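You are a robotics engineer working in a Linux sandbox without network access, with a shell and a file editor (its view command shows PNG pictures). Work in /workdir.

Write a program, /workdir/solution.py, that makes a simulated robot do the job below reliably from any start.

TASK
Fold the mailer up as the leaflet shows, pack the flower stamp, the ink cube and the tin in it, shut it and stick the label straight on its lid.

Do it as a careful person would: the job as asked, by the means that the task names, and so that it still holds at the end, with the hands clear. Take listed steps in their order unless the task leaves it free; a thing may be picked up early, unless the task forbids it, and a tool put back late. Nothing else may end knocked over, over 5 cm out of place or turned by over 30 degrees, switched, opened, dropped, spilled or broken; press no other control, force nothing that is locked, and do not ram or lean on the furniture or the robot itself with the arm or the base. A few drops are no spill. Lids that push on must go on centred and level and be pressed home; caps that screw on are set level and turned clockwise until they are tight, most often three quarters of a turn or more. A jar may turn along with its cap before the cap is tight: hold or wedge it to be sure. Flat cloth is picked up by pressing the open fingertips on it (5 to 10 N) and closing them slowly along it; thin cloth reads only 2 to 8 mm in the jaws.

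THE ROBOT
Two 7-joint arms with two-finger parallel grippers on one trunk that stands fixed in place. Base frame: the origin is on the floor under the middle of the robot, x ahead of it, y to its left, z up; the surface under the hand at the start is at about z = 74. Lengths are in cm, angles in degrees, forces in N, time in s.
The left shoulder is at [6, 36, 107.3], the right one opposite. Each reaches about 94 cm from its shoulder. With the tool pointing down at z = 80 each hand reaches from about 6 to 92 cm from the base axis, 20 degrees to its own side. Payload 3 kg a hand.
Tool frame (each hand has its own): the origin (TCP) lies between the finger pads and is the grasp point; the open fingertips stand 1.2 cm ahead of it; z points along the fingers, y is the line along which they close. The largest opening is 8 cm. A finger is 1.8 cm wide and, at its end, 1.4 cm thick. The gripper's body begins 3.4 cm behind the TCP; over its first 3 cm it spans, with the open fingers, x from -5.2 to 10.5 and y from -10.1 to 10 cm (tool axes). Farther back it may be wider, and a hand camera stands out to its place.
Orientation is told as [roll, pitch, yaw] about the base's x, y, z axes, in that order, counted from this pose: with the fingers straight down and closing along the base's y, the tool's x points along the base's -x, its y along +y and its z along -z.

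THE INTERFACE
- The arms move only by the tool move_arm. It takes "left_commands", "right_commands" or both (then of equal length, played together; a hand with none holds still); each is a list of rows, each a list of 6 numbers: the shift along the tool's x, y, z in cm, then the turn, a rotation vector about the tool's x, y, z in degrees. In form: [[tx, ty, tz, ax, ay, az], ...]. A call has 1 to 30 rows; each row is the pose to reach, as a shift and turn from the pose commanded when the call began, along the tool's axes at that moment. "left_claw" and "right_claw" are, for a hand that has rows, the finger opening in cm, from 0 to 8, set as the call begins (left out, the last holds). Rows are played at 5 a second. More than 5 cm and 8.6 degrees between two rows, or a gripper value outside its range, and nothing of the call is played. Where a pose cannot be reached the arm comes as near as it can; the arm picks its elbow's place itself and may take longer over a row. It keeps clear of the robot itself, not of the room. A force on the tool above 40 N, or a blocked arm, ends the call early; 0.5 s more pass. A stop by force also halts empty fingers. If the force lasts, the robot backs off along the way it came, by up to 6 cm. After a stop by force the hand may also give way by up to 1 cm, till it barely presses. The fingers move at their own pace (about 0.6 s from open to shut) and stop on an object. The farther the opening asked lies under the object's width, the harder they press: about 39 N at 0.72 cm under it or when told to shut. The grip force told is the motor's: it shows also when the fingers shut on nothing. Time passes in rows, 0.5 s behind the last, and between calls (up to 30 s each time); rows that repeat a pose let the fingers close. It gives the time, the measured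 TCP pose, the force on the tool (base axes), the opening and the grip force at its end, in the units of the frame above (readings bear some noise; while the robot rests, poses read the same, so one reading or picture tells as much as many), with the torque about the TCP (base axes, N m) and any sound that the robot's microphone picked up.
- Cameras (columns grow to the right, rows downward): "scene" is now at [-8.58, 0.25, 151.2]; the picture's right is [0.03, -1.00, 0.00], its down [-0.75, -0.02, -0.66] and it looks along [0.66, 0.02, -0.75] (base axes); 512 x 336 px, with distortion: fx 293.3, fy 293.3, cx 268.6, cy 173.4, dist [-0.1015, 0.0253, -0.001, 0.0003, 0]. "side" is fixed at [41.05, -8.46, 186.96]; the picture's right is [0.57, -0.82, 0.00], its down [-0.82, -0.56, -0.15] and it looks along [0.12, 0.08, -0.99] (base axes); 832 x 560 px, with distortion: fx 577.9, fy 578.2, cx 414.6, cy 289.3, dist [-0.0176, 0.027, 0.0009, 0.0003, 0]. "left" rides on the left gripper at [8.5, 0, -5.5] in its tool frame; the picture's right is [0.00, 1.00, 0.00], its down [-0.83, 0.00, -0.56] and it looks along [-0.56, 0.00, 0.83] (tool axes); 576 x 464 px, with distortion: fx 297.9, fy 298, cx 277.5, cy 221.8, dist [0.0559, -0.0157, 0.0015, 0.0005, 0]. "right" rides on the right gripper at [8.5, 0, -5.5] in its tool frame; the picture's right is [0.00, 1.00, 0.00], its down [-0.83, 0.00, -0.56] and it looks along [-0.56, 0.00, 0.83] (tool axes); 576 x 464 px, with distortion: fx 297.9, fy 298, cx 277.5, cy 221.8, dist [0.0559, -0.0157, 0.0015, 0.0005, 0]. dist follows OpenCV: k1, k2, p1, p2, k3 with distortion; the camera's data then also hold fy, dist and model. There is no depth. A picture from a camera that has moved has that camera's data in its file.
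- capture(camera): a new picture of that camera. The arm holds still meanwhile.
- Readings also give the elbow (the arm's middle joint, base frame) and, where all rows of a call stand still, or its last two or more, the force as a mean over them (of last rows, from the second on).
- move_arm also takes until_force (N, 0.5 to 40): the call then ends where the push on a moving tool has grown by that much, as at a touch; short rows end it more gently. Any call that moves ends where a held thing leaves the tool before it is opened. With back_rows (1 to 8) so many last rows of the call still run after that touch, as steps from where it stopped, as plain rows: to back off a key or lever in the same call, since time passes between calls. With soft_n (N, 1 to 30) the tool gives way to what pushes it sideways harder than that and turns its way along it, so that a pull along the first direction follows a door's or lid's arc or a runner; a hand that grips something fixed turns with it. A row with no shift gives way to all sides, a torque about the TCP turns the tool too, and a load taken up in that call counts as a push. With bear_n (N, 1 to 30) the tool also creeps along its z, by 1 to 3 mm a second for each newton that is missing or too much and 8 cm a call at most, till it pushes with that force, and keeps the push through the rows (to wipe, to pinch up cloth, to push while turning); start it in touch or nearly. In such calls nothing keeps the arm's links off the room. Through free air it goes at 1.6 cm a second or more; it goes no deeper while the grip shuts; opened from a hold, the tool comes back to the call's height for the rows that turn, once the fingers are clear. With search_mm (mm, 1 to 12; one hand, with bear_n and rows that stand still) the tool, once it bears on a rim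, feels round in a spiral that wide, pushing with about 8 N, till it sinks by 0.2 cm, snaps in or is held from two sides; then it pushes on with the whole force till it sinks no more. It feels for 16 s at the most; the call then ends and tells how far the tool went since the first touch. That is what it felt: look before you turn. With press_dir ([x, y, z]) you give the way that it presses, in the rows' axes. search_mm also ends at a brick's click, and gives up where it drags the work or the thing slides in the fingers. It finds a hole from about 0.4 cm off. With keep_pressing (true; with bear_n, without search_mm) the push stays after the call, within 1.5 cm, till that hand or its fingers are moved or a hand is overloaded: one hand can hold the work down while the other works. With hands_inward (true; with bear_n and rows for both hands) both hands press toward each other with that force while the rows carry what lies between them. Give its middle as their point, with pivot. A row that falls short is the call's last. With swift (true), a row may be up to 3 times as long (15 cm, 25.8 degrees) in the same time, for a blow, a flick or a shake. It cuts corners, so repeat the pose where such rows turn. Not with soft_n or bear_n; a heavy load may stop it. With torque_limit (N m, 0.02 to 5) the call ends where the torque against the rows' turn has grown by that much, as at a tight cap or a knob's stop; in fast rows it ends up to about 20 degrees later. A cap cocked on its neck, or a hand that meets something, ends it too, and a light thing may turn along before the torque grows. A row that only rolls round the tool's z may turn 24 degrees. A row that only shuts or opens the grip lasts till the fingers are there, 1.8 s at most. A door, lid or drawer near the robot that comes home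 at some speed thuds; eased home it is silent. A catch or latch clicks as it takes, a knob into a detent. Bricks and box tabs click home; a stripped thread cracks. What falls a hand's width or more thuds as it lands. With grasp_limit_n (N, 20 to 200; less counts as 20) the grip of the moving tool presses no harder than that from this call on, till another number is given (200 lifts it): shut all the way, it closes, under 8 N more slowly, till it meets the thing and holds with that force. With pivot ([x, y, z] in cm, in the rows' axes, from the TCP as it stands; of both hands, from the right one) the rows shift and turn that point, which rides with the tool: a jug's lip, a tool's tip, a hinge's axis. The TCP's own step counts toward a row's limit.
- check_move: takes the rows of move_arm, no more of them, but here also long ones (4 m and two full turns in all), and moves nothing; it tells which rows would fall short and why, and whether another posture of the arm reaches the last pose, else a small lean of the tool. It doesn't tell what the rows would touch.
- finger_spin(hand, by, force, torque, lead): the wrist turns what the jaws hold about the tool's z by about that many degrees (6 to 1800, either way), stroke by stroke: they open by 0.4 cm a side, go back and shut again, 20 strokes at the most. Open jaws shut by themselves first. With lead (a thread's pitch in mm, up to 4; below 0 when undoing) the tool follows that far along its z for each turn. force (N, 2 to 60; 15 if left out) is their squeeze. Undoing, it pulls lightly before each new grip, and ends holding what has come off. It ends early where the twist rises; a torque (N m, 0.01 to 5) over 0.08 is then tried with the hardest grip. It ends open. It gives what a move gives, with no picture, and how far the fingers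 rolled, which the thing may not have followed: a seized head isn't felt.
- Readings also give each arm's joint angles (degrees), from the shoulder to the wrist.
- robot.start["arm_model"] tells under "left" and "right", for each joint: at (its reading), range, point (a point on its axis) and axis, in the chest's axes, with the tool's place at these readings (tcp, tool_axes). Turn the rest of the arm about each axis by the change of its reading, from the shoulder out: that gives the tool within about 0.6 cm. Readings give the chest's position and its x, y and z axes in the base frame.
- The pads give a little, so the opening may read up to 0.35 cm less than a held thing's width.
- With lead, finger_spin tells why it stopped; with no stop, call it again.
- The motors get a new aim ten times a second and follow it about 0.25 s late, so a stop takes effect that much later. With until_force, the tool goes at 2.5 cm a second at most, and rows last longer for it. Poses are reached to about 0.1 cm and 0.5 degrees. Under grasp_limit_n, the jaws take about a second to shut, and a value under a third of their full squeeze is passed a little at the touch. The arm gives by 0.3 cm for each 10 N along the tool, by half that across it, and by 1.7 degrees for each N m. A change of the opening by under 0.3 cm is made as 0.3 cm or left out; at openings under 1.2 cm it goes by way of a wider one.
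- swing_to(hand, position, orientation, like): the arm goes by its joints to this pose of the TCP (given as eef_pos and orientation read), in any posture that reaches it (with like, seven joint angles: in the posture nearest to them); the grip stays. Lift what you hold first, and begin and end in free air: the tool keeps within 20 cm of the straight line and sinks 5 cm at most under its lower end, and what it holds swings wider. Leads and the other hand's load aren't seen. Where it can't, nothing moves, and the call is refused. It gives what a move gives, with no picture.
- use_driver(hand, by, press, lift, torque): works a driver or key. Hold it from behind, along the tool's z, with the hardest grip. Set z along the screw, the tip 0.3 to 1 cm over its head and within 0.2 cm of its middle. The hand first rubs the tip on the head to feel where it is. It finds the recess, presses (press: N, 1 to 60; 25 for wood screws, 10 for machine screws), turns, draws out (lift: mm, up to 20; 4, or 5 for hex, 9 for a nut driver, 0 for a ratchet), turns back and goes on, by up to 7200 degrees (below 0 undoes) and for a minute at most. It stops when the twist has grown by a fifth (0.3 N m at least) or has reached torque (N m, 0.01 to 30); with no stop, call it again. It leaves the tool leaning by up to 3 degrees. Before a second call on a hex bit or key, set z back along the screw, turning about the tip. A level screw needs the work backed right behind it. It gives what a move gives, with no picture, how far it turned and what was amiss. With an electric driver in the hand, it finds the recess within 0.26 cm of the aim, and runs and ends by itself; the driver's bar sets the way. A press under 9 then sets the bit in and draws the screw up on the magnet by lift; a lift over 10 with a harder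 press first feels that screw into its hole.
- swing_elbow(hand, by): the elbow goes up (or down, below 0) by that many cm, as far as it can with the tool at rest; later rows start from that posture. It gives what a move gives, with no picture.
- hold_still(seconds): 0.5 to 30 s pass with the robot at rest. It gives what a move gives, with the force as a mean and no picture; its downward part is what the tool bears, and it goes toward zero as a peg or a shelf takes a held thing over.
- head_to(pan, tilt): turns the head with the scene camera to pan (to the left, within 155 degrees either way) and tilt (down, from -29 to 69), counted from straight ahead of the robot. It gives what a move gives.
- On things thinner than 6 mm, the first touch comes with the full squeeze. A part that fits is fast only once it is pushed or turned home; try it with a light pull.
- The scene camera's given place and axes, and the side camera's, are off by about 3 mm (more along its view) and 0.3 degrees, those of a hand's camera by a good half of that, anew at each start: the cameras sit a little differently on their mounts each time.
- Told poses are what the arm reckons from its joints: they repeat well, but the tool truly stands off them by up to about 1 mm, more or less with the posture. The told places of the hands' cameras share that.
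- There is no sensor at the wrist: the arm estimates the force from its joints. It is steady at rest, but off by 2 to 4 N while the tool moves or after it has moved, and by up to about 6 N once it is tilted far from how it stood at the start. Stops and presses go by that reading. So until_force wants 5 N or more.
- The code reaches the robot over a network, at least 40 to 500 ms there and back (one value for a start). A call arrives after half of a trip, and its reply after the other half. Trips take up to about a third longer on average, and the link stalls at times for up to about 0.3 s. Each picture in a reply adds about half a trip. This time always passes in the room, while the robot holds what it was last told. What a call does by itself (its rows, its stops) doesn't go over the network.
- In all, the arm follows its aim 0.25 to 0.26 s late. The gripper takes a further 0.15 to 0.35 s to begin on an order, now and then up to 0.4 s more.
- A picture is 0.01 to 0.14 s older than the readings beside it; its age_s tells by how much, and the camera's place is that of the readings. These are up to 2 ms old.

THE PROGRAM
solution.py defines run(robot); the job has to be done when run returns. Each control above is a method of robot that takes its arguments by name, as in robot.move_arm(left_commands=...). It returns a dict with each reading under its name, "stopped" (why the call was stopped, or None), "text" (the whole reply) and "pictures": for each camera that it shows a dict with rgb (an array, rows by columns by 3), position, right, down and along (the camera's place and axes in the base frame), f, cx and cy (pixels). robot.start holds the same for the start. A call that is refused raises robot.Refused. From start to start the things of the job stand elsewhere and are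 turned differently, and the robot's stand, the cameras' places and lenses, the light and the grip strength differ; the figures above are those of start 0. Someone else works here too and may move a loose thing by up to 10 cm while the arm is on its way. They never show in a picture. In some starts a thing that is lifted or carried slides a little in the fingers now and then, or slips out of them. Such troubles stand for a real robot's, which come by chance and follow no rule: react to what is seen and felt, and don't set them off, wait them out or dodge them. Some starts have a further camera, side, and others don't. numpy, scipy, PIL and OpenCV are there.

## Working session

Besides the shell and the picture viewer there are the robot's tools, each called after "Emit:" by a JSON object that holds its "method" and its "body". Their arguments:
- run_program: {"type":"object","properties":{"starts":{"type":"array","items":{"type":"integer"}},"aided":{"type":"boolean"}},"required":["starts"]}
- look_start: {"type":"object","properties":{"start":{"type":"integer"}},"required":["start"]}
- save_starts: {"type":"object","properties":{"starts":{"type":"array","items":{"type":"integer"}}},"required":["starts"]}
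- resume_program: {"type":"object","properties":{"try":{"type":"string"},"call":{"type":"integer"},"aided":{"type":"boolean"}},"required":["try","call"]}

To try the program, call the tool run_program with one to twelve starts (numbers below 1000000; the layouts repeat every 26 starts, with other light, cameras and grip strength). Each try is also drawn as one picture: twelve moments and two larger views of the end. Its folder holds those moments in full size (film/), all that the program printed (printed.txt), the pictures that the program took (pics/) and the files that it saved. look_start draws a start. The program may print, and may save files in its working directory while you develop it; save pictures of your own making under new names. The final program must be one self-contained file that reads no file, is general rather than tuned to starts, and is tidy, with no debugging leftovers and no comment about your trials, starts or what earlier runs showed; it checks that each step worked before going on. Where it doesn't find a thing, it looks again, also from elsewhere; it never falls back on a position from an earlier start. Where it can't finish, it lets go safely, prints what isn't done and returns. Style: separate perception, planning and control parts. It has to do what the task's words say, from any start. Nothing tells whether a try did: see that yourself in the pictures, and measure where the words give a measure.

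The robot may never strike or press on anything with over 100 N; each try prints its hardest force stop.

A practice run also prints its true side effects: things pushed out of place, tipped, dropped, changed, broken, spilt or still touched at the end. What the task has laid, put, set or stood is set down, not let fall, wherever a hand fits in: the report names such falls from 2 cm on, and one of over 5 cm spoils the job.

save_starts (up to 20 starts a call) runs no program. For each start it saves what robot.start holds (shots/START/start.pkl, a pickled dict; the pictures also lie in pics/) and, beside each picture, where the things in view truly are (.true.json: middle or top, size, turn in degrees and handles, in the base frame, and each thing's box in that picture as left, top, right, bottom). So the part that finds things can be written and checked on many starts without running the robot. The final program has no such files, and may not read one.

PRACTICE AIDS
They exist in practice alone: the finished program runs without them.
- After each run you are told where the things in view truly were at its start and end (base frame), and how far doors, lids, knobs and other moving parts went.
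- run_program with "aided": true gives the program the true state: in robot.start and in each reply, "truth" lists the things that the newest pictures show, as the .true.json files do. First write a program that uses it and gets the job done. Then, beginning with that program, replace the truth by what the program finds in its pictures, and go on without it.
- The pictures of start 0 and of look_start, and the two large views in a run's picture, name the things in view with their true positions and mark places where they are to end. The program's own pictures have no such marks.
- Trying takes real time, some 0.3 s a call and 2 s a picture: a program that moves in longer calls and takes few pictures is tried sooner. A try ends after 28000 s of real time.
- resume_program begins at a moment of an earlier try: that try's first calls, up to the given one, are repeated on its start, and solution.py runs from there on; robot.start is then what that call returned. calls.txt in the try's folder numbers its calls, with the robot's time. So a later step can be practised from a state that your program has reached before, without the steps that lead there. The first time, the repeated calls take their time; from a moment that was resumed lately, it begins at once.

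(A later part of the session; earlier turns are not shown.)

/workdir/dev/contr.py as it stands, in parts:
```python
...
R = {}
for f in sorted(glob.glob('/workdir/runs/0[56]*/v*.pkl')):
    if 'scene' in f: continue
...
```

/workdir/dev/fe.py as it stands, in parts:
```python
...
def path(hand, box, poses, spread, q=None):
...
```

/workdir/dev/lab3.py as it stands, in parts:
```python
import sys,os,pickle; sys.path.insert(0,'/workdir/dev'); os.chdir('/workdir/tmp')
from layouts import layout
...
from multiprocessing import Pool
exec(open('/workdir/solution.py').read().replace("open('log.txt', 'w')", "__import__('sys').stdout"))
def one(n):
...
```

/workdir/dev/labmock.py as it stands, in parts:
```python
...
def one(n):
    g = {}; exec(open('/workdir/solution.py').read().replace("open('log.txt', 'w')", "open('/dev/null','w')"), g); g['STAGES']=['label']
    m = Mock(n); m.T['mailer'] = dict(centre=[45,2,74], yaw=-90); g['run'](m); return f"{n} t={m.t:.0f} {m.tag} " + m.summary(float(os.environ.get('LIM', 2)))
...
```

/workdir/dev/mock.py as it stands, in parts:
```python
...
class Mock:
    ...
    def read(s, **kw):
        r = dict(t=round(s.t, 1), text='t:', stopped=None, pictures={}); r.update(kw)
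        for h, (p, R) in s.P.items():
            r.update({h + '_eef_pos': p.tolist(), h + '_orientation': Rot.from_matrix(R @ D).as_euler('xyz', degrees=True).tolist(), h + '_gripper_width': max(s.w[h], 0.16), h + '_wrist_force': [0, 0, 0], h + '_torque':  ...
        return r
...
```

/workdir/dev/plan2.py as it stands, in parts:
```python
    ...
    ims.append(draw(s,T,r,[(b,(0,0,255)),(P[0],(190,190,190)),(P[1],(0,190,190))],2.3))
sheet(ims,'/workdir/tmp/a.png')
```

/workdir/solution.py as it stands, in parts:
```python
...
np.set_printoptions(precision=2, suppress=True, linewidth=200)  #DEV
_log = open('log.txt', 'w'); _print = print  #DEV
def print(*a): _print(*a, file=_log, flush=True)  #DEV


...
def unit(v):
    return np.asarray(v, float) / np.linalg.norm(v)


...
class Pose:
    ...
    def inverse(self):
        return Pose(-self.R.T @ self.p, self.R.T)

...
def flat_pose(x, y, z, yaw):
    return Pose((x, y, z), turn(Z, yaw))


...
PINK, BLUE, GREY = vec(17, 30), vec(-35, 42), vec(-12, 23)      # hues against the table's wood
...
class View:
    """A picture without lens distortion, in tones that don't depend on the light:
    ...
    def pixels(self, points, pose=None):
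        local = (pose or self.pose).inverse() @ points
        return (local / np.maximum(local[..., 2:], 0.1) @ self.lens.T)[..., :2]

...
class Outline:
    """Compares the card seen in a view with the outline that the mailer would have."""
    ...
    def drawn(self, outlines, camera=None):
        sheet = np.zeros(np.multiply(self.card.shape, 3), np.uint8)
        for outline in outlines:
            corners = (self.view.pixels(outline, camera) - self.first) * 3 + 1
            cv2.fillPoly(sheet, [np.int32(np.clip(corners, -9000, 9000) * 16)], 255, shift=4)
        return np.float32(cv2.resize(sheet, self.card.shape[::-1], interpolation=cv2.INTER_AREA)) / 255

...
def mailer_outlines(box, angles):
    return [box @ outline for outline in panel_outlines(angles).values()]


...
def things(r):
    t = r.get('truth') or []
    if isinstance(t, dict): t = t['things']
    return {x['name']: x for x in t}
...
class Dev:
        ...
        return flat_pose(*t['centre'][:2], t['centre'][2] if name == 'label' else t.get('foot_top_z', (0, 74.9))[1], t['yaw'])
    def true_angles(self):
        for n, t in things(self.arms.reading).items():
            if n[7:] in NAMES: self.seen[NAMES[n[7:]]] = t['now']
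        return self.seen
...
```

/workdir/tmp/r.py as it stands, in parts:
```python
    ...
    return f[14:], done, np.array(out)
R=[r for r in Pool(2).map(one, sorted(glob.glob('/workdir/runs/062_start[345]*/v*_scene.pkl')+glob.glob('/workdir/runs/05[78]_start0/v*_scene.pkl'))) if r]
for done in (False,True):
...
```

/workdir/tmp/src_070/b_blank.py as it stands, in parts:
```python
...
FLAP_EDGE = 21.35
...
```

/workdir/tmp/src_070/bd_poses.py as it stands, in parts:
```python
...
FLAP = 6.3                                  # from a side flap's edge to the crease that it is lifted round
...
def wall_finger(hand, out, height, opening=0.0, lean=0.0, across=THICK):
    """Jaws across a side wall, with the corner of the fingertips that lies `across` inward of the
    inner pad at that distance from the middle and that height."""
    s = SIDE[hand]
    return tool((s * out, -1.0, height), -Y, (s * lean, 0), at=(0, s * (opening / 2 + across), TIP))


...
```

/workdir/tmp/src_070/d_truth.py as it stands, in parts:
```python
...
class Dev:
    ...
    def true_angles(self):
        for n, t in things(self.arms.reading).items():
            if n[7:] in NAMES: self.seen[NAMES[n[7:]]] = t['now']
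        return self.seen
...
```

```bash
cd /workdir; cat src/bb_see.py
```

```text
# ---------------------------------------------------------------------------
# Perception
# ---------------------------------------------------------------------------

TABLE = 74.0
BOARD_TOP = TABLE + 0.9
LABEL_HEIGHT = TABLE + 7.5
BOARD_SIZE, FEEDER_SIZE, LABEL_SIZE, STAMP_SIZE = (10.0, 25.0), (12.0, 11.8), (5.6, 8.0), (5.0, 3.2)
FEEDER_BEHIND = 4.25        # from the label's middle to the feeder's
Fit = namedtuple('Fit', 'box angles mismatch')
GOOD_FIT, POOR_FIT = 0.15, 0.25
PINK, BLUE, GREY = vec(17, 30), vec(-35, 42), vec(-12, 23)      # hues against the table's wood


def ramp(values, low, high):
    return np.clip((values - low) / (high - low), 0, 1)


class View:
    """A picture without lens distortion, in tones that don't depend on the light:
    redness, blueness and brightness, each in per cent over the table's wood."""

    def __init__(self, picture, correction=Pose()):
        left, _, right = np.linalg.svd(np.column_stack([picture['right'], picture['down'], picture['along']]))
        self.pose = Pose(picture['position'], left @ right) @ correction
        self.lens = np.array([[picture['f'], 0, picture['cx']], [0, picture.get('fy', picture['f']), picture['cy']], [0, 0, 1.0]])
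        rgb = cv2.undistort(np.float32(picture['rgb']), self.lens, np.float64(picture.get('dist', np.zeros(5))))
        self.rgb = rgb  #DEV
        red, green, blue = np.moveaxis(100 * np.log(cv2.GaussianBlur(rgb, (0, 0), 0.6) + 4), -1, 0)
        self.tones = np.dstack([red - green, blue - green, green])
        table = self.from_above(TABLE, (58, 0), (30, 70), 0.5)[0].reshape(-1, 3)
        wood = table[(table[:, 0] - table[:, 1] > 20) & (table[:, 0] + table[:, 1] < 5) & (table[:, 2] > 400)]
        if len(wood) < 50:
            raise Trouble('the table is not in view')
        self.tones -= np.median(wood, axis=0)

    def pixels(self, points, pose=None):
        local = (pose or self.pose).inverse() @ points
        return (local / np.maximum(local[..., 2:], 0.1) @ self.lens.T)[..., :2]

    def from_above(self, height, middle, reach, grain):
        """The tones on a level plane, rows along x and columns along y, and the cells' places."""
        xs, ys = (m + np.arange(-r, r, grain) for m, r in zip(middle, np.broadcast_to(reach, 2)))
        places = np.dstack(np.meshgrid(xs, ys, indexing='ij'))
        pixels = np.float32(self.pixels(np.dstack([places, np.full(places.shape[:2], height)])))
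        return cv2.remap(self.tones, pixels, None, cv2.INTER_LINEAR, borderValue=(0, 0, -300)), places


def hue_near(tones, hue, tolerance):
    return np.linalg.norm(tones[..., :2] - hue, axis=-1) < tolerance


def card_and_wood(tones):
    """How far each tone is card rather than wood, and whether it is one of the two at all."""
    share = tones[..., :2] @ PINK / (PINK @ PINK)
    astray = tones[..., :2] @ unit((-PINK[1], PINK[0]))
    known = (astray < 11) & (astray > -18) & (tones[..., 2] > -150)
    return np.float32(ramp(share, 0.2, 0.8)), cv2.erode(np.float32(known), np.ones((3, 3)))


def largest_patch(mask):
    count, labels, stats, _ = cv2.connectedComponentsWithStats(np.uint8(mask))
    return labels == 1 + stats[1:, cv2.CC_STAT_AREA].argmax() if count > 1 else np.zeros_like(mask, bool)


def rectangle(size, middle=(0, 0)):
    return lambda x, y: (abs(x - middle[0]) < size[0] / 2) & (abs(y - middle[1]) < size[1] / 2)


def disc(radius):
    return lambda x, y: np.hypot(x, y) < radius


def best_match(feature, places, inside, around, reach, yaws):
    """Where, and turned how, the feature stands out most within one shape against a larger one.
    Returns the contrast, the place and the yaw."""
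    grain = places[1, 0, 0] - places[0, 0, 0]
    ticks = np.arange(-round(reach / grain), round(reach / grain) + 1) * grain
    cells = np.dstack(np.meshgrid(ticks, ticks, indexing='ij'))
    found = []
    for yaw in yaws:
        local = np.moveaxis(cells @ turn(Z, yaw)[:2, :2], -1, 0)
        core, rim = inside(*local), around(*local) & ~inside(*local)
        contrast = cv2.filter2D(np.float32(feature), -1, np.float32(core / core.sum() - rim / rim.sum()),
                                borderType=cv2.BORDER_REPLICATE)
        found.append((contrast.max(), places[np.unravel_index(contrast.argmax(), contrast.shape)], yaw))
    return max(found, key=lambda match: match[0])


def find_table_span(scene):
    """The x of the table's front edge, and that of the leaflet's foot."""
    tones, places = scene.from_above(TABLE, (62, 0), (47, 40), 0.5)
    xs, (card, known) = places[:, 0, 0], card_and_wood(tones)
    top = np.mean((known > 0) & (tones[..., 2] > -30 - 20 * card), axis=1)
    edge = xs[np.argmax(cv2.blur(top, (1, 9)).ravel() > 0.55)]
    paper = cv2.erode(np.uint8(hue_near(tones, GREY, 10) & (tones[..., 2] > -15)), np.ones((3, 3)))
    wide = (paper.sum(axis=1) > 20) & (xs > edge + 42)
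    return edge, xs[np.argmax(wide)] - 1.5 if wide.any() else xs[-1]


def find_board(scene):
    tones, places = scene.from_above(BOARD_TOP, (57, 25), (35, 45), 0.4)
    contrast, place, yaw = best_match(hue_near(tones, BLUE, 14), places, rectangle(BOARD_SIZE),
                                      rectangle(np.add(BOARD_SIZE, 4)), 17, range(0, 180, 4))
    return flat_pose(*place, BOARD_TOP, yaw) if contrast > 0.3 else None


def find_fed_label(scene):
    """The label on its dark feeder, its y pointing away from its free end."""
    tones, places = scene.from_above(LABEL_HEIGHT, (57, -35), 33, 0.3)
    contrast, place, yaw = best_match(np.clip(tones[..., 2], -60, 40), places, rectangle(LABEL_SIZE),
                                      rectangle((10, 10), (0, FEEDER_BEHIND)), 11, range(-150, -29, 4))
    return flat_pose(*place, LABEL_HEIGHT, yaw) if contrast > 50 else None


def find_label(view, near):
    """The label's exact pose, seen from close by."""
    tones, places = view.from_above(near.p[2], near.p[:2], 8, 0.05)
    paper = cv2.morphologyEx(np.uint8(hue_near(tones, GREY, 13) & (tones[..., 2] > 0)), cv2.MORPH_CLOSE, np.ones((9, 9)))
    contrast, place, yaw = best_match(paper, places, rectangle(LABEL_SIZE), rectangle(np.add(LABEL_SIZE, 1)), 6,
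                                      near.yaw + np.arange(-12, 12.1, 0.5))
    return flat_pose(*place, near.p[2], yaw) if contrast > 0.6 else None


def find_item(view, name, near, reach):
    """The pose of a thing's top, looked for round a point at the height of that top."""
    tones, places = view.from_above(near[2], near[:2], reach, 0.1)
    red, blue, bright = np.moveaxis(tones, -1, 0)
    if name == 'tin':
        white = hue_near(tones, GREY, 15) & (bright > -45)
        match = best_match(white, places, disc(1.7), disc(2.8), 3, [0])
    elif name == 'ink cube':
        purple = (blue > 54) & (blue > red + 35) & (red > -10) & (bright > -180)
        match = best_match(purple, places, rectangle((3.4, 3.4)), rectangle((4.4, 4.4)), 3.3, range(0, 90, 2))
    else:
        petals = (red > 33) & (blue > 0) & (blue < red + 20) & (bright > -180)
        match = best_match(petals, places, disc(1.1), disc(1.6), 2, [0])
    contrast, place, yaw = match
    if contrast < 0.36:
        return None
    if name == 'flower stamp':
        yaw = max(range(0, 180, 2), key=lambda yaw: edge_strength(view, flat_pose(*place, near[2], yaw), STAMP_SIZE))
    return flat_pose(*place, near[2], yaw)


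def edge_strength(view, pose, size):
    """How sharply the tones change across the outline of a level rectangle."""
    ticks, half = np.linspace(-0.8, 0.8, 12), np.divide(size, 2)
    rings = [[(sign * (half[0] + out), t * half[1], 0) for sign in (1, -1) for t in ticks]
             + [(t * half[0], sign * (half[1] + out), 0) for sign in (1, -1) for t in ticks] for out in (-0.2, 0.2)]
    inner, outer = cv2.remap(view.tones, np.float32(view.pixels(pose @ rings)), None, cv2.INTER_LINEAR)
    return np.sqrt(np.linalg.norm(inner - outer, axis=1)).mean()


def find_flat_blank(scene):
    """The pose of the flat blank."""
    tones, places = scene.from_above(TABLE, (58, 0), (36, 50), 0.5)
    card, known = card_and_wood(tones)
    outlines = [np.float32(outline) for _, _, _, outline in PANELS.values()]

    def blank(x, y):
        sheet = np.zeros((130, 130), np.uint8)
        for outline in outlines:
            cv2.fillPoly(sheet, [np.int32(outline * 2 + 65.5)], 1)
        return cv2.remap(sheet, np.float32(x * 2 + 65), np.float32(y * 2 + 65), cv2.INTER_NEAREST) > 0

    contrast, place, yaw = best_match(card * known, places, blank, rectangle((48, 48), (0, 8.5)), 40, range(-180, 180, 5))
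    return fit_mailer([scene], flat_pose(*place, TABLE, yaw), {}).box if contrast > 0.5 else None


class Outline:
    """Compares the card seen in a view with the outline that the mailer would have."""

    def __init__(self, view, box):
        self.view = view
        corners = view.pixels(box @ [(x, y, z) for x in (-26, 26) for y in (-17, 34) for z in (0, 22)])
        size = view.tones.shape[1::-1]
        self.first, last = (np.clip(bound, 0, size).astype(int) for bound in (corners.min(axis=0), corners.max(axis=0)))
        self.card, self.known = card_and_wood(view.tones[self.first[1]:last[1], self.first[0]:last[0]])
        self.pixel = np.linalg.norm(view.pose.p - box.p) / view.lens[0, 0]

    def drawn(self, outlines, camera=None):
        sheet = np.zeros(np.multiply(self.card.shape, 3), np.uint8)
        for outline in outlines:
            corners = (self.view.pixels(outline, camera) - self.first) * 3 + 1
            cv2.fillPoly(sheet, [np.int32(np.clip(corners, -9000, 9000) * 16)], 255, shift=4)
        return np.float32(cv2.resize(sheet, self.card.shape[::-1], interpolation=cv2.INTER_AREA)) / 255

    def misfit(self, outlines, blur, camera=None):
        """Drawn less seen, smoothed over `blur` cm."""
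        misfit = cv2.GaussianBlur((self.drawn(outlines, camera) - self.card) * self.known, (0, 0), max(blur / self.pixel, 0.8))
        return misfit * self.pixel

    def mismatch(self, outlines):
        """The share of the card, drawn or seen close by, that is not both."""
        drawn = self.drawn(outlines)
        near = self.known * (cv2.distanceTransform(np.uint8(drawn < 0.5), cv2.DIST_L2, 3) * self.pixel < 3)
        return np.sum(abs(drawn - self.card) * near) / max(np.sum(np.maximum(drawn, self.card) * near), 1)


def descend(misfit, nudges, spreads, blurs):
    """Least squares from coarse to fine. `spreads` tell how far each value is likely to be from zero."""
    values = np.zeros(len(nudges))
    for blur in blurs:
        for _ in range(5):
            now = misfit(values, blur)
            slopes = np.array([(misfit(values + nudge, blur) - misfit(values - nudge, blur)) / (2 * nudge.sum())
                               for nudge in np.diag(nudges)])
            weights = np.diag((0.3 / np.asarray(spreads)) ** 2)
            change = -np.linalg.solve(slopes @ slopes.T + weights, slopes @ now + weights @ values)
            values += change
            if np.all(abs(change) < 0.15 * np.asarray(nudges)):
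                break
    return values


def mailer_outlines(box, angles):
    return [box @ outline for outline in panel_outlines(angles).values()]


def fit_mailer(views, box, angles, free=(), blurs=(1.5, 0.6, 0.15)):
    """Refines the mailer's pose and the `free` ones of its folds by its outline. Also gives the mismatch that is left."""
    sights = [Outline(view, box) for view in views]

    def state(values):
        folds = {name: angles.get(name, 0) + value for name, value in zip(free, values[3:])}
        return box @ flat_pose(*values[:2], 0, values[2]), {**angles, **folds}

    def misfit(values, blur):
        outlines = mailer_outlines(*state(values))
        return np.concatenate([sight.misfit(outlines, blur).ravel() for sight in sights])

    box, angles = state(descend(misfit, [0.15, 0.15, 0.5] + [2.0] * len(free), [3, 3, 10] + [25] * len(free), blurs))
    return Fit(box, angles, max(sight.mismatch(mailer_outlines(box, angles)) for sight in sights))


def search_mailer(view, box, angles):
    """The place round `box` at which the mailer's outline fits best, roughly."""
    sight, ticks = Outline(view, box), np.arange(-12, 12.1, 2)
    places = [box @ flat_pose(x, y, 0, yaw) for x in ticks for y in ticks for yaw in (-15, 0, 15)]
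    return min(places, key=lambda place: np.sum(sight.misfit(mailer_outlines(place, angles), 0.8) ** 2))


def track_mailer(views, box, angles, free, guesses):
    """The best fit from any of the guesses at the folds, the first being the likeliest. It searches round `box` if none is good."""
    fits = [fit_mailer(views, box, {**angles, **guess}, free) for guess in guesses]
    if min(fit.mismatch for fit in fits) > GOOD_FIT:
        fits += [fit_mailer(views, search_mailer(views[0], box, fit.angles), fit.angles, free) for fit in fits]
    print('   mismatch', [round(float(fit.mismatch), 3) for fit in fits])  #DEV
    return min(fits, key=lambda fit: fit.mismatch + 0.004 * (fit is not fits[0]))


def fit_camera(view, box):
    """The correction of a camera's pose that makes it see the flat blank at `box`."""
    sight, outlines = Outline(view, box), mailer_outlines(box, {})

    def correction(values):
        return Pose(values[:3], Rotation.from_rotvec(values[3:], degrees=True).as_matrix())

    def misfit(values, blur):
        return 3 * sight.misfit(outlines, blur, view.pose @ correction(values)).ravel()

    return correction(descend(misfit, [0.15, 0.15, 0.6, 0.1, 0.1, 0.5], [0.3, 0.3, 0.5, 0.3, 0.3, 0.3], (0.8, 0.15)))
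```

```bash
cd /workdir; cat > dev/vis.py <<'E'
import sys,os,pickle; sys.path.insert(0,'/workdir/dev'); os.chdir('/workdir/tmp')
exec(open('/workdir/solution.py').read().replace("open('log.txt', 'w')", "__import__('sys').stdout"))
rows=[]
for f in sys.argv[1:]:
    d=pickle.load(open('/workdir/runs/'+f,'rb')); v=View(d['pic'],Pose(*d['correction']) if 'scene' in f else Pose()); T=things(d); m=T['mailer']; true=flat_pose(*m['centre'][:2],74,m['yaw'])
    s=Outline(v,true); ang={**d['angles'],'back':d['true_angles'].get('back',90)}
    o=mailer_outlines(true,ang); dr=s.drawn(o); h,w=dr.shape
    a=np.uint8(np.clip(v.rgb[s.first[1]:s.first[1]+h,s.first[0]:s.first[0]+w],0,255)); b=np.uint8(255*np.dstack([s.card*s.known,dr*s.known,1-s.known]))
    rows.append(cv2.resize(np.hstack([a,b]),(1100,int(1100*h/w/2)),interpolation=cv2.INTER_CUBIC))
cv2.imwrite('/workdir/tmp/a.png',np.vstack(rows)[...,::-1])
E
python3 dev/vis.py 070_start90/v25_scene.pkl 070_start90/v19_scene.pkl
```

```text
(no output)
```

View /workdir/tmp/a.png

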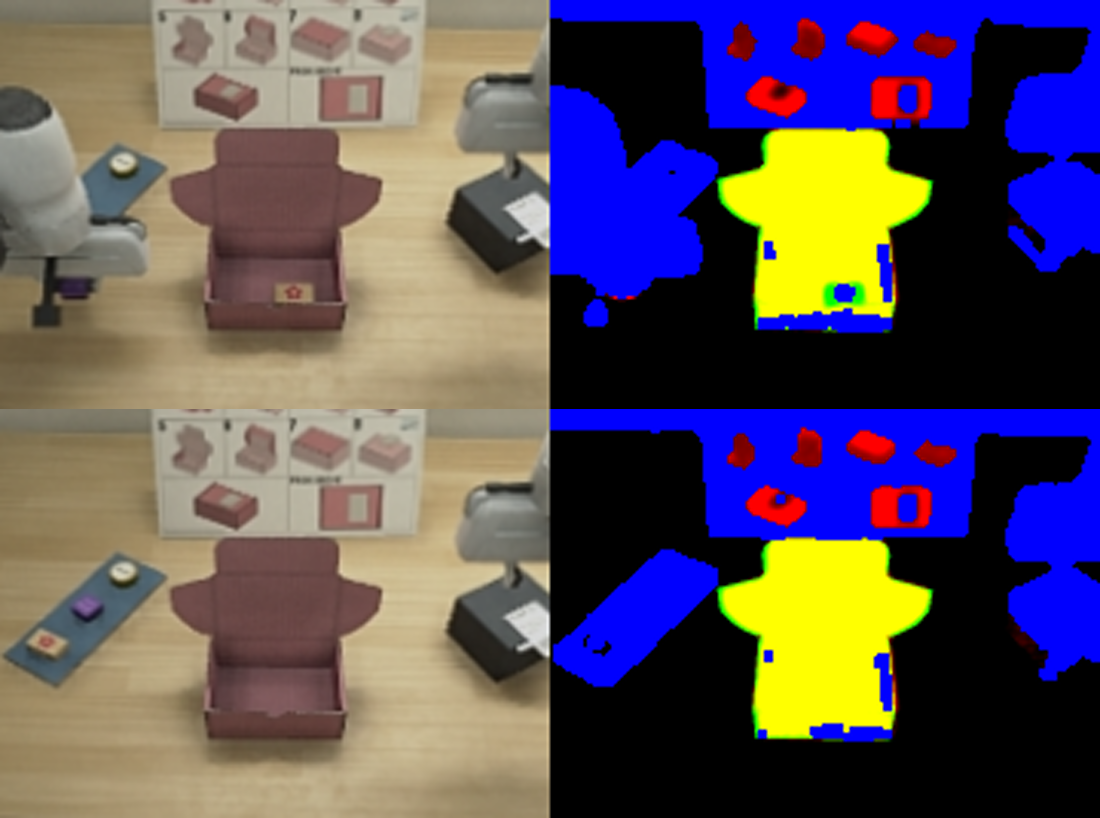

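```bash
cd /workdir; cat > dev/front.py <<'E'
import sys,os,pickle,glob; sys.path.insert(0,'/workdir/dev'); os.chdir('/workdir/tmp')
exec(open('/workdir/solution.py').read().replace("open('log.txt', 'w')", "__import__('sys').stdout"))
for r in sorted(glob.glob('/workdir/runs/070_start*')+glob.glob('/workdir/runs/06[57]_start*')):
    out=[]
    for f in sorted(glob.glob(r+'/v*_scene.pkl')):
        d=pickle.load(open(f,'rb')); T=things(d)
        if 'mailer' not in T or d['angles'].get('right top',0)<80 or d['angles'].get('lid',0)>30: continue
        v=View(d['pic'],Pose(*d['correction'])); m=T['mailer']; true=flat_pose(*m['centre'][:2],74,m['yaw'])
        px=np.float32(v.pixels(true@[[(x,-5.9,z) for x in np.linspace(-7,7,20)] for z in (1.2,2.0)]))
        t=cv2.remap(v.tones,px,None,cv2.INTER_LINEAR).reshape(-1,3); out.append(t)
        px=np.float32(v.pixels(true@[[(x,y,0) for x in np.linspace(-7,7,20)] for y in (-6.8,-7.5)])); w=cv2.remap(v.tones,px,None,cv2.INTER_LINEAR).reshape(-1,3)
    if out:
        t=np.vstack(out); f=lambda t:' '.join(str(np.percentile(a,[3,50,97]).round(k)) for a,k in ((t[:,:2]@PINK/(PINK@PINK),1),(t[:,:2]@unit((-PINK[1],PINK[0])),0),(t[:,2],0)))
        print(r[14:],f(t),'| table',f(w))
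E
python3 dev/front.py | sed 's/\.  */ /g; s/\.\]/]/g; s/  */ /g'
```

```text
065_start64 [0.9 1 1.1] [-14 -11 -8] [-91 -78 -66] | table [-0 0 0.1] [-7 -5 -1] [-70 -64 -52]
065_start65 [0.2 0.9 1 ] [-17 -15 -10] [-109 -97 -89] | table [-0.1 -0.1 -0 ] [-10 -9 -7] [-94 -76 -67]
065_start68 [0.8 0.9 1 ] [-12 -10 -8] [-81 -69 -62] | table [-0 0 0.1] [-4 -4 -3] [-54 -45 -34]
067_start52 [0.9 1 1 ] [-12 -10 -9] [-101 -95 -88] | table [-0 0 0.1] [-5 -3 -1] [-49 -47 -36]
067_start56 [0.8 0.9 1.1] [-13 -11 -9] [-101 -87 -76] | table [-0 0.1 0.1] [-4 -3 -1] [-53 -47 -40]
067_start61 [0.7 0.8 0.9] [-13 -12 -11] [-84 -78 -73] | table [-0 0 0.1] [-5 -4 -3] [-46 -39 -33]
067_start76 [0.9 1 1 ] [-15 -13 -11] [-102 -87 -66] | table [-0.1 0 0.1] [-6 -5 -4] [-68 -60 -52]
070_start101 [0.7 0.9 1 ] [-11 -9 -7] [-69 -61 -56] | table [-0 0 0.1] [-3 -2 -1] [-34 -27 -18]
070_start102 [0.9 0.9 1 ] [-15 -13 -12] [-95 -80 -67] | table [-0.1 -0 0 ] [-8 -6 -4] [-59 -51 -41]
070_start111 [0.8 0.9 1 ] [-18 -15 -12] [-96 -85 -72] | table [-0.1 0 0.1] [-7 -6 -4] [-53 -48 -39]
070_start117 [0.9 0.9 1 ] [-17 -16 -14] [-93 -83 -73] | table [-0.1 -0 0.1] [-9 -8 -6] [-76 -67 -56]
070_start120 [0.9 1 1.1] [-16 -13 -10] [-91 -79 -68] | table [-0.1 -0 0.1] [-6 -5 -3] [-60 -50 -41]
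070_start79 [0.9 1 1 ] [-11 -10 -8] [-96 -86 -79] | table [0 0.1 0.1] [-4 -3 -2] [-52 -43 -36]
070_start82 [0.8 0.9 1.1] [-14 -11 -9] [-104 -91 -78] | table [-0.1 0 0.1] [-7 -5 -3] [-61 -55 -45]
070_start83 [0.9 0.9 1 ] [-14 -12 -10] [-88 -74 -59] | table [-0 0 0.1] [-6 -5 -3] [-60 -49 -39]
070_start86 [0.8 0.9 1 ] [-16 -15 -13] [-87 -75 -67] | table [-0.1 -0 0 ] [-7 -6 -5] [-57 -49 -42]
070_start87 [0.8 0.9 1 ] [-15 -13 -10] [-95 -84 -73] | table [-0.1 -0 0.1] [-7 -6 -3] [-60 -53 -45]
070_start90 [0.7 0.8 0.9] [-20 -18 -15] [-106 -98 -84] | table [-0.1 -0 0 ] [-7 -6 -3] [-68 -63 -50]
```

```bash
cd /workdir; python3 - <<'E'
import sys; sys.path.insert(0,'dev'); from sub import sub
sub('bb_see', """    known = (astray < 11) & (astray > -18) & (tones[..., 2] > -150)
""", """    shade = np.maximum(-tones[..., 2], 0)       # in the shade the card turns redder
    known = (astray < 11) & (astray > -18 - 0.1 * shade) & (shade < 160)
""")
E
cp solution.py tmp/old.py; ./build all; cat > dev/regress.py <<'E'
import sys,os,pickle,glob; sys.path.insert(0,'/workdir/dev'); os.chdir('/workdir/tmp')
from multiprocessing import Pool
G=[]
for p in ('/workdir/tmp/old.py','/workdir/solution.py'):
    g={}; exec(open(p).read().replace("open('log.txt', 'w')", "open('/dev/null','w')"),g); G.append(g)
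import numpy as np
def one(f):
    d=pickle.load(open(f,'rb')); T=G[0]['things'](d)
    if 'mailer' not in T or d['box'] is None or 'back' not in d['angles']: return None
    out=[]
    for g in G:
        v=g['View'](d['pic'],g['Pose'](*d['correction'])); m=T['mailer']; true=g['flat_pose'](*m['centre'][:2],74,m['yaw'])
        ang=dict(d['angles'])
        if ang.get('right top',0)<80 and ang.get('left top',0)<80: return None
        for k,a in d['true_angles'].items():
            if ('wing' in k or k in('lid','tuck') or 'right' in k and 'right top' not in ang): ang[k]=a
        fit=g['fit_mailer']([v],true@g['flat_pose'](0.2,0.3,0,0),ang,['back']); e=true.inverse()@fit.box; out.append((*e.p[:2],e.yaw,fit.mismatch))
    return f[14:],out
F=sorted(glob.glob('/workdir/runs/070_start*/v*_scene.pkl')+glob.glob('/workdir/runs/06[57]_start*/v*_scene.pkl'))
R=[r for r in Pool(2).map(one,F) if r]; A=np.array([r[1] for r in R]); np.set_printoptions(precision=2,suppress=True)
print(len(A),'mean',A.mean(0),'sd',A.std(0),'max',abs(A).max(0),sep='\n')
for f,o in R:
    if np.hypot(*o[1][:2])>0.4 or abs(o[1][2])>1.5: print(f,np.array(o).ravel())
E
time OMP_NUM_THREADS=1 python3 dev/regress.py
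```

```text
230
mean
[[-0.05  0.15 -0.06  0.05]
 [-0.05  0.14 -0.07  0.05]]
sd
[[0.14 0.2  0.49 0.02]
 [0.14 0.15 0.49 0.02]]
max
[[1.03 1.53 2.26 0.13]
 [1.08 1.21 2.29 0.14]]
065_start65/v32_scene.pkl [-0.06  0.13 -1.35  0.06 -0.08  0.12 -1.63  0.06]
065_start65/v38_scene.pkl [-1.03  1.19 -0.16  0.13 -1.08  1.21  0.13  0.14]
065_start68/v37_scene.pkl [ 0.15 -0.    2.23  0.09  0.14  0.07  1.81  0.1 ]
070_start111/v35_scene.pkl [-0.03  0.06  2.26  0.05 -0.05  0.05  2.29  0.06]
070_start79/v31_scene.pkl [-0.31 -0.04 -1.96  0.06 -0.32  0.   -1.78  0.06]
070_start90/v19_scene.pkl [ 0.18  0.5   0.52  0.05  0.18  0.39 -0.01  0.05]
070_start90/v22_scene.pkl [0.14 1.19 0.31 0.05 0.12 0.45 0.33 0.05]
070_start90/v25_scene.pkl [ 0.17  1.25  0.23  0.07  0.16  0.41 -0.01  0.07]
070_start90/v28_scene.pkl [ 0.16  1.53 -0.01  0.07  0.16  0.42  0.38  0.07]
070_start90/v34_scene.pkl [0.14 0.33 1.7  0.07 0.13 0.27 1.65 0.07]
070_start90/v37_scene.pkl [ 0.17  0.46  0.58  0.04  0.12  0.41 -0.09  0.04]
real	0m30.362s
user	0m53.957s
sys	0m1.107s
```

```bash
cd /workdir; for f in runs/070_start*/log.txt runs/067_start*/log.txt; do grep "opened" $f | tail -1 | sed -E 's/ q=.*//; s/None//; s/  +/ /g' | cut -c1-170; done; grep -h ">>" runs/070_start*/log.txt | grep -v "heard" | sed -E 's/.*\[.//; s/row [0-9]+//; s/[0-9]+ N/N/' | sort | uniq -c | sort -rn | head; grep -hE ">>.* [0-9]+ N" runs/070_start*/log.txt | sed -E 's/.* ([0-9]+) N.*/\1/' | sort -n | tail -8 | tr '\n' ' '
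```

```text
646 opened:tin[-0.7 1.8 1. ]/0/-32 ink[-3.2 -2.2 1.1]/0/-2 flo[ 2.3 -2.1 1.1]/0/0 | l p=[-0.75 1.22 3.36] F=[-0.1 1.4 -1.3] w=5.25
656 opened:tin[-0.7 1.8 1. ]/0/-50 ink[-3.2 -2.1 1.1]/0/-90 flo[ 2.3 -2.1 1.1]/0/-0 | l p=[-0.76 1.24 3.46] F=[-2.9 -1.3 -1.1] w=5.28
780 opened:tin[-0.7 1.6 1. ]/0/172 ink[-3.3 -2.4 1.1]/0/180 flo[ 2.2 -2.5 1.1]/0/180 | l p=[-0.8 1.2 3.42] F=[-1.4 0.5 -1.1] w=5.24
593 opened:tin[-0.7 1.7 1. ]/0/-150 ink[-3.4 -2.2 1.1]/0/178 flo[ 2.3 -2.3 1.1]/0/-180 | l p=[-0.71 1.19 3.47] F=[0.3 1.1 1.2] w=5.27
667 opened:tin[-0.6 1.6 1.9]/27/124 ink[-3. -2. 1.1]/0/90 flo[ 2.2 -2.5 1.1]/0/180 | l p=[-0.7 1.29 3.96] F=[1.9 0.7 1.2] w=5.25 H=4
607 opened:tin[-0.7 1.7 1. ]/0/164 ink[-3.1 -2.2 1.1]/0/-180 flo[ 2.4 -2.1 1.1]/0/-180 | l p=[-0.71 1.18 3.4 ] F=[-0.3 0.1 1.3] w=5.26
678 opened:tin[-0.8 1.7 1. ]/0/-75 ink[-3.3 -2.4 1.1]/0/-94 flo[ 2.2 -2.3 1.1]/0/-0 | l p=[-0.82 1.12 3.42] F=[-1. -0.6 0.2] w=5.23
684 opened:tin[-0.8 1.4 1. ]/0/14 ink[-3.3 -2.4 1.1]/0/-0 flo[ 2.3 -2.6 1.1]/0/-0 | l p=[-0.84 1.13 3.35] F=[ 0.5 -0.9 -0.9] w=5.24
654 opened:tin[-1. 1.7 1. ]/0/-131 ink[-3.4 -2.1 1.1]/0/176 flo[ 2.4 -2.3 1.1]/0/180 | l p=[-0.79 1.13 3.41] F=[ 1.1 0.6 -0.2] w=5.28
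734 opened:tin[-0.7 1.5 1. ]/0/-168 ink[-3.3 -2.2 1.1]/0/-2 flo[ 2.2 -2.3 1.1]/0/0 | l p=[-0.77 1.04 3.48] F=[-0.1 -0.6 0.2] w=5.23
639 opened:tin[-0.6 1.8 2.1]/33/-172 ink[-3.1 -1.3 1.1]/0/180 flo[ 2.3 -1.6 1.1]/0/-179 | l p=[-0.69 1.28 4.08] F=[0.2 0.1 0.5] w=5.24
682 opened:tin[-0.8 1.1 1. ]/0/156 ink[-3.2 -3. 1.1]/0/177 flo[ 2.2 -2.8 1.1]/0/-180 | l p=[-0.77 1.14 3.48] F=[ 0.3 -1. 1.5] w=5.27
749 opened:tin[-0.8 1.6 1. ]/0/-78 ink[-3.3 -2.4 1.1]/0/-90 flo[ 2.4 -2.4 1.1]/0/-0 | l p=[-0.74 1.14 3.38] F=[-1.6 -0.8 -0.8] w=5.22
620 opened:tin[-0.7 1.4 1. ]/0/-49 ink[-3.2 -2.4 1.1]/0/-92 flo[ 2.2 -2.5 1.1]/0/0 | l p=[-0.71 1.19 3.42] F=[-1.3 0.7 0.6] w=5.28
     21 stopped in  (left hand): the held thing left the tool; ']
     12 stopped in  (right hand): the held thing left the tool; ']
      9 stopped in  (right hand):  N ; ']
      8 stopped in  (left hand):  N ; ']
      1 left hand out of reach, approached as far as the arm can:  (row 4: the arm is stretched; short by 0.6 cm and 0.0 degrees)']
      1 left hand out of reach, approached as far as the arm can:  (row 1: the arm would meet the robot's body; short by 2.9 cm and 0.0 degrees)"]
      1 left hand out of reach, approached as far as the arm can:  (row 1: the arm would meet the robot's body; short by 2.7 cm and 0.0 degrees)"]
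      1 left hand out of reach, approached as far as the arm can:  (row 1: the arm would meet the robot's body; short by 0.9 cm and 0.0 degrees)"]
40 40 40 40 40 40 43 44 
```

```bash
cd /workdir; python3 - <<'E'
import pickle,numpy as np
from scipy.spatial.transform import Rotation
d=pickle.load(open('runs/070_start123/v17_scene.pkl','rb')); p,R=d['box']; p=p+R@[0.13,0,0]; print(p.tolist(), np.degrees(np.arctan2(R[1,0],R[0,0])), d['angles'])
open('tmp/x123.txt','w').write(f"""job.box = flat_pose(*{p.round(3).tolist()}, {np.degrees(np.arctan2(R[1,0],R[0,0])):.3f}); job.arms.pressing = dict(right=21); job.arms.calls = 143
E = lambda out, height: wall_finger('left', FLAP_EDGE - FLAP + out, height)
globals()['E'] = E
job.arms.aim['left'] = job.box @ E(5.9, 0.02)
print({{k: v for k, v in job.true_angles().items() if 'left' in k}})
""")
E
./build '<070_start123:107' "!$(cat tmp/x123.txt)
up, behind, over = edge_ways(E, FLAP, 0.05, 0.02, 128)
job.go('left', *up[:6]); job.trace('24', 'left')
job.go('left', *up[6:]); job.trace('64', 'left')"
```

```text
[42.2314551709633, -1.4927181165558914, 74.0] -88.3517877774949 {'front': 85, 'back': np.float64(82.50200906056017), 'left front ear': np.float64(90.0), 'left back ear': np.float64(90.6583396576198)}
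```

Emit:
{"method": "resume_program", "body": {"try": "070_start123", "call": 143, "aided": true}}

```text
start 123: the program ran to its end; ended at 347 s after 2 calls; force stops 3, the hardest at 40 N; side effects: kit box right side is still touched; kit box right inner is still touched; picture: runs/071_start123/film.png
truly, at the start (base frame, cm): mailer middle [41.1, -3.2, 74.1], turned -81.0 degrees; flower stamp middle [47.4, 25.3, 75.8], turned -105.0 degrees; mailer inside top [41.5, -3.2, 74.2], turned -81.0 degrees; ink cube middle [39.5, 27.9, 75.8], turned -115.0 degrees; tin middle [31.6, 30.6, 75.7], turned -109.0 degrees; label middle [44.8, -35.8, 81.5], turned -74.0 degrees; mailer right lid wing middle [60.4, -10.3, 74.1], turned to 0.0 degrees (shut 90.0, open 0.0); project board middle [39.5, 27.9, 74.4], turned -109.0 degrees; label feeder middle [48.9, -34.6, 77.7], turned -74.0 degrees; mailer right back ear middle [51.5, -12.6, 74.1], turned to 0.0 degrees (shut 90.0, open 0.0); leaflet middle [83.1, -0.6, 87.3], turned -82.0 degrees; mailer right inner wall middle [44.0, -21.3, 74.1], turned to 0.0 degrees (shut 90.0, open 0.0); mailer right wall top middle [43.5, -18.1, 74.1], turned to 0.0 degrees (shut 90.0, open 0.0); mailer lid middle [58.6, -0.4, 74.1], turned to -0.0 degrees (shut 90.0, open 0.0); mailer left inner wall middle [38.2, 14.9, 74.1], turned to 0.0 degrees (shut 90.0, open 0.0); mailer left lid wing middle [57.2, 9.6, 74.1], turned to 0.0 degrees (shut 90.0, open 0.0)
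truly, at the end (base frame, cm): mailer middle [42.0, -3.0, 74.1], turned -79.0 degrees; flower stamp middle [48.8, 28.8, 75.8], turned -104.0 degrees; mailer inside top [42.4, -2.9, 74.2], turned -79.0 degrees; ink cube middle [40.9, 31.4, 75.8], turned -114.0 degrees; tin middle [33.0, 34.1, 75.7], turned -108.0 degrees; label middle [44.8, -35.8, 81.5], turned -74.0 degrees; mailer right wall top middle [44.8, -17.7, 74.1], turned to 0.0 degrees (shut 90.0, open 0.0); mailer right outer wall middle [44.2, -14.5, 74.1], turned to -0.0 degrees (shut 90.0, open 0.0); mailer right inner wall middle [45.5, -21.0, 74.1], turned to 0.0 degrees (shut 90.0, open 0.0); mailer right front ear middle [35.4, -15.4, 74.4], turned to -0.3 degrees (shut 90.0, open 0.0); mailer left inner wall middle [38.5, 15.0, 74.1], turned to 0.0 degrees (shut 90.0, open 0.0); mailer left wall top middle [39.1, 11.8, 74.1], turned to -0.0 degrees (shut 90.0, open 0.0); mailer left outer wall middle [39.8, 8.5, 74.1], turned to -0.0 degrees (shut 90.0, open 0.0); mailer right back ear middle [52.7, -12.0, 74.1], turned to 0.0 degrees (shut 90.0, open 0.0); mailer left back ear middle [48.5, 9.4, 74.1], turned to 0.1 degrees (shut 90.0, open 0.0); project board middle [40.9, 31.4, 74.4], turned -108.0 degrees
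truly, parts that move: mailer right lid wing turns from 90 (shut) to 0 (open) degrees: 0 at the start, 0 to 0.1 on the way, 0 at the end; mailer right back ear turns from 90 (shut) to 0 (open) degrees: 0 at the start, 0 to 0.1 on the way, 0 at the end; mailer right inner wall turns from 90 (shut) to 0 (open) degrees: 0 at the start, 0 to 0.3 on the way, 0 at the end; mailer right wall top turns from 90 (shut) to 0 (open) degrees: 0 at the start, -0.1 to 0.2 on the way, 0 at the end; mailer lid turns from 90 (shut) to 0 (open) degrees: -0 at the start, -0.1 to 0.1 on the way, 0 at the end; mailer left inner wall turns from 90 (shut) to 0 (open) degrees: 0 at the start, 0 to 0.1 on the way, 0 at the end; mailer left lid wing turns from 90 (shut) to 0 (open) degrees: 0 at the start, 0 to 0 on the way, -0 at the end; mailer right outer wall turns from 90 (shut) to 0 (open) degrees: -0 at the start, -0.1 to -0 on the way, -0 at the end
```

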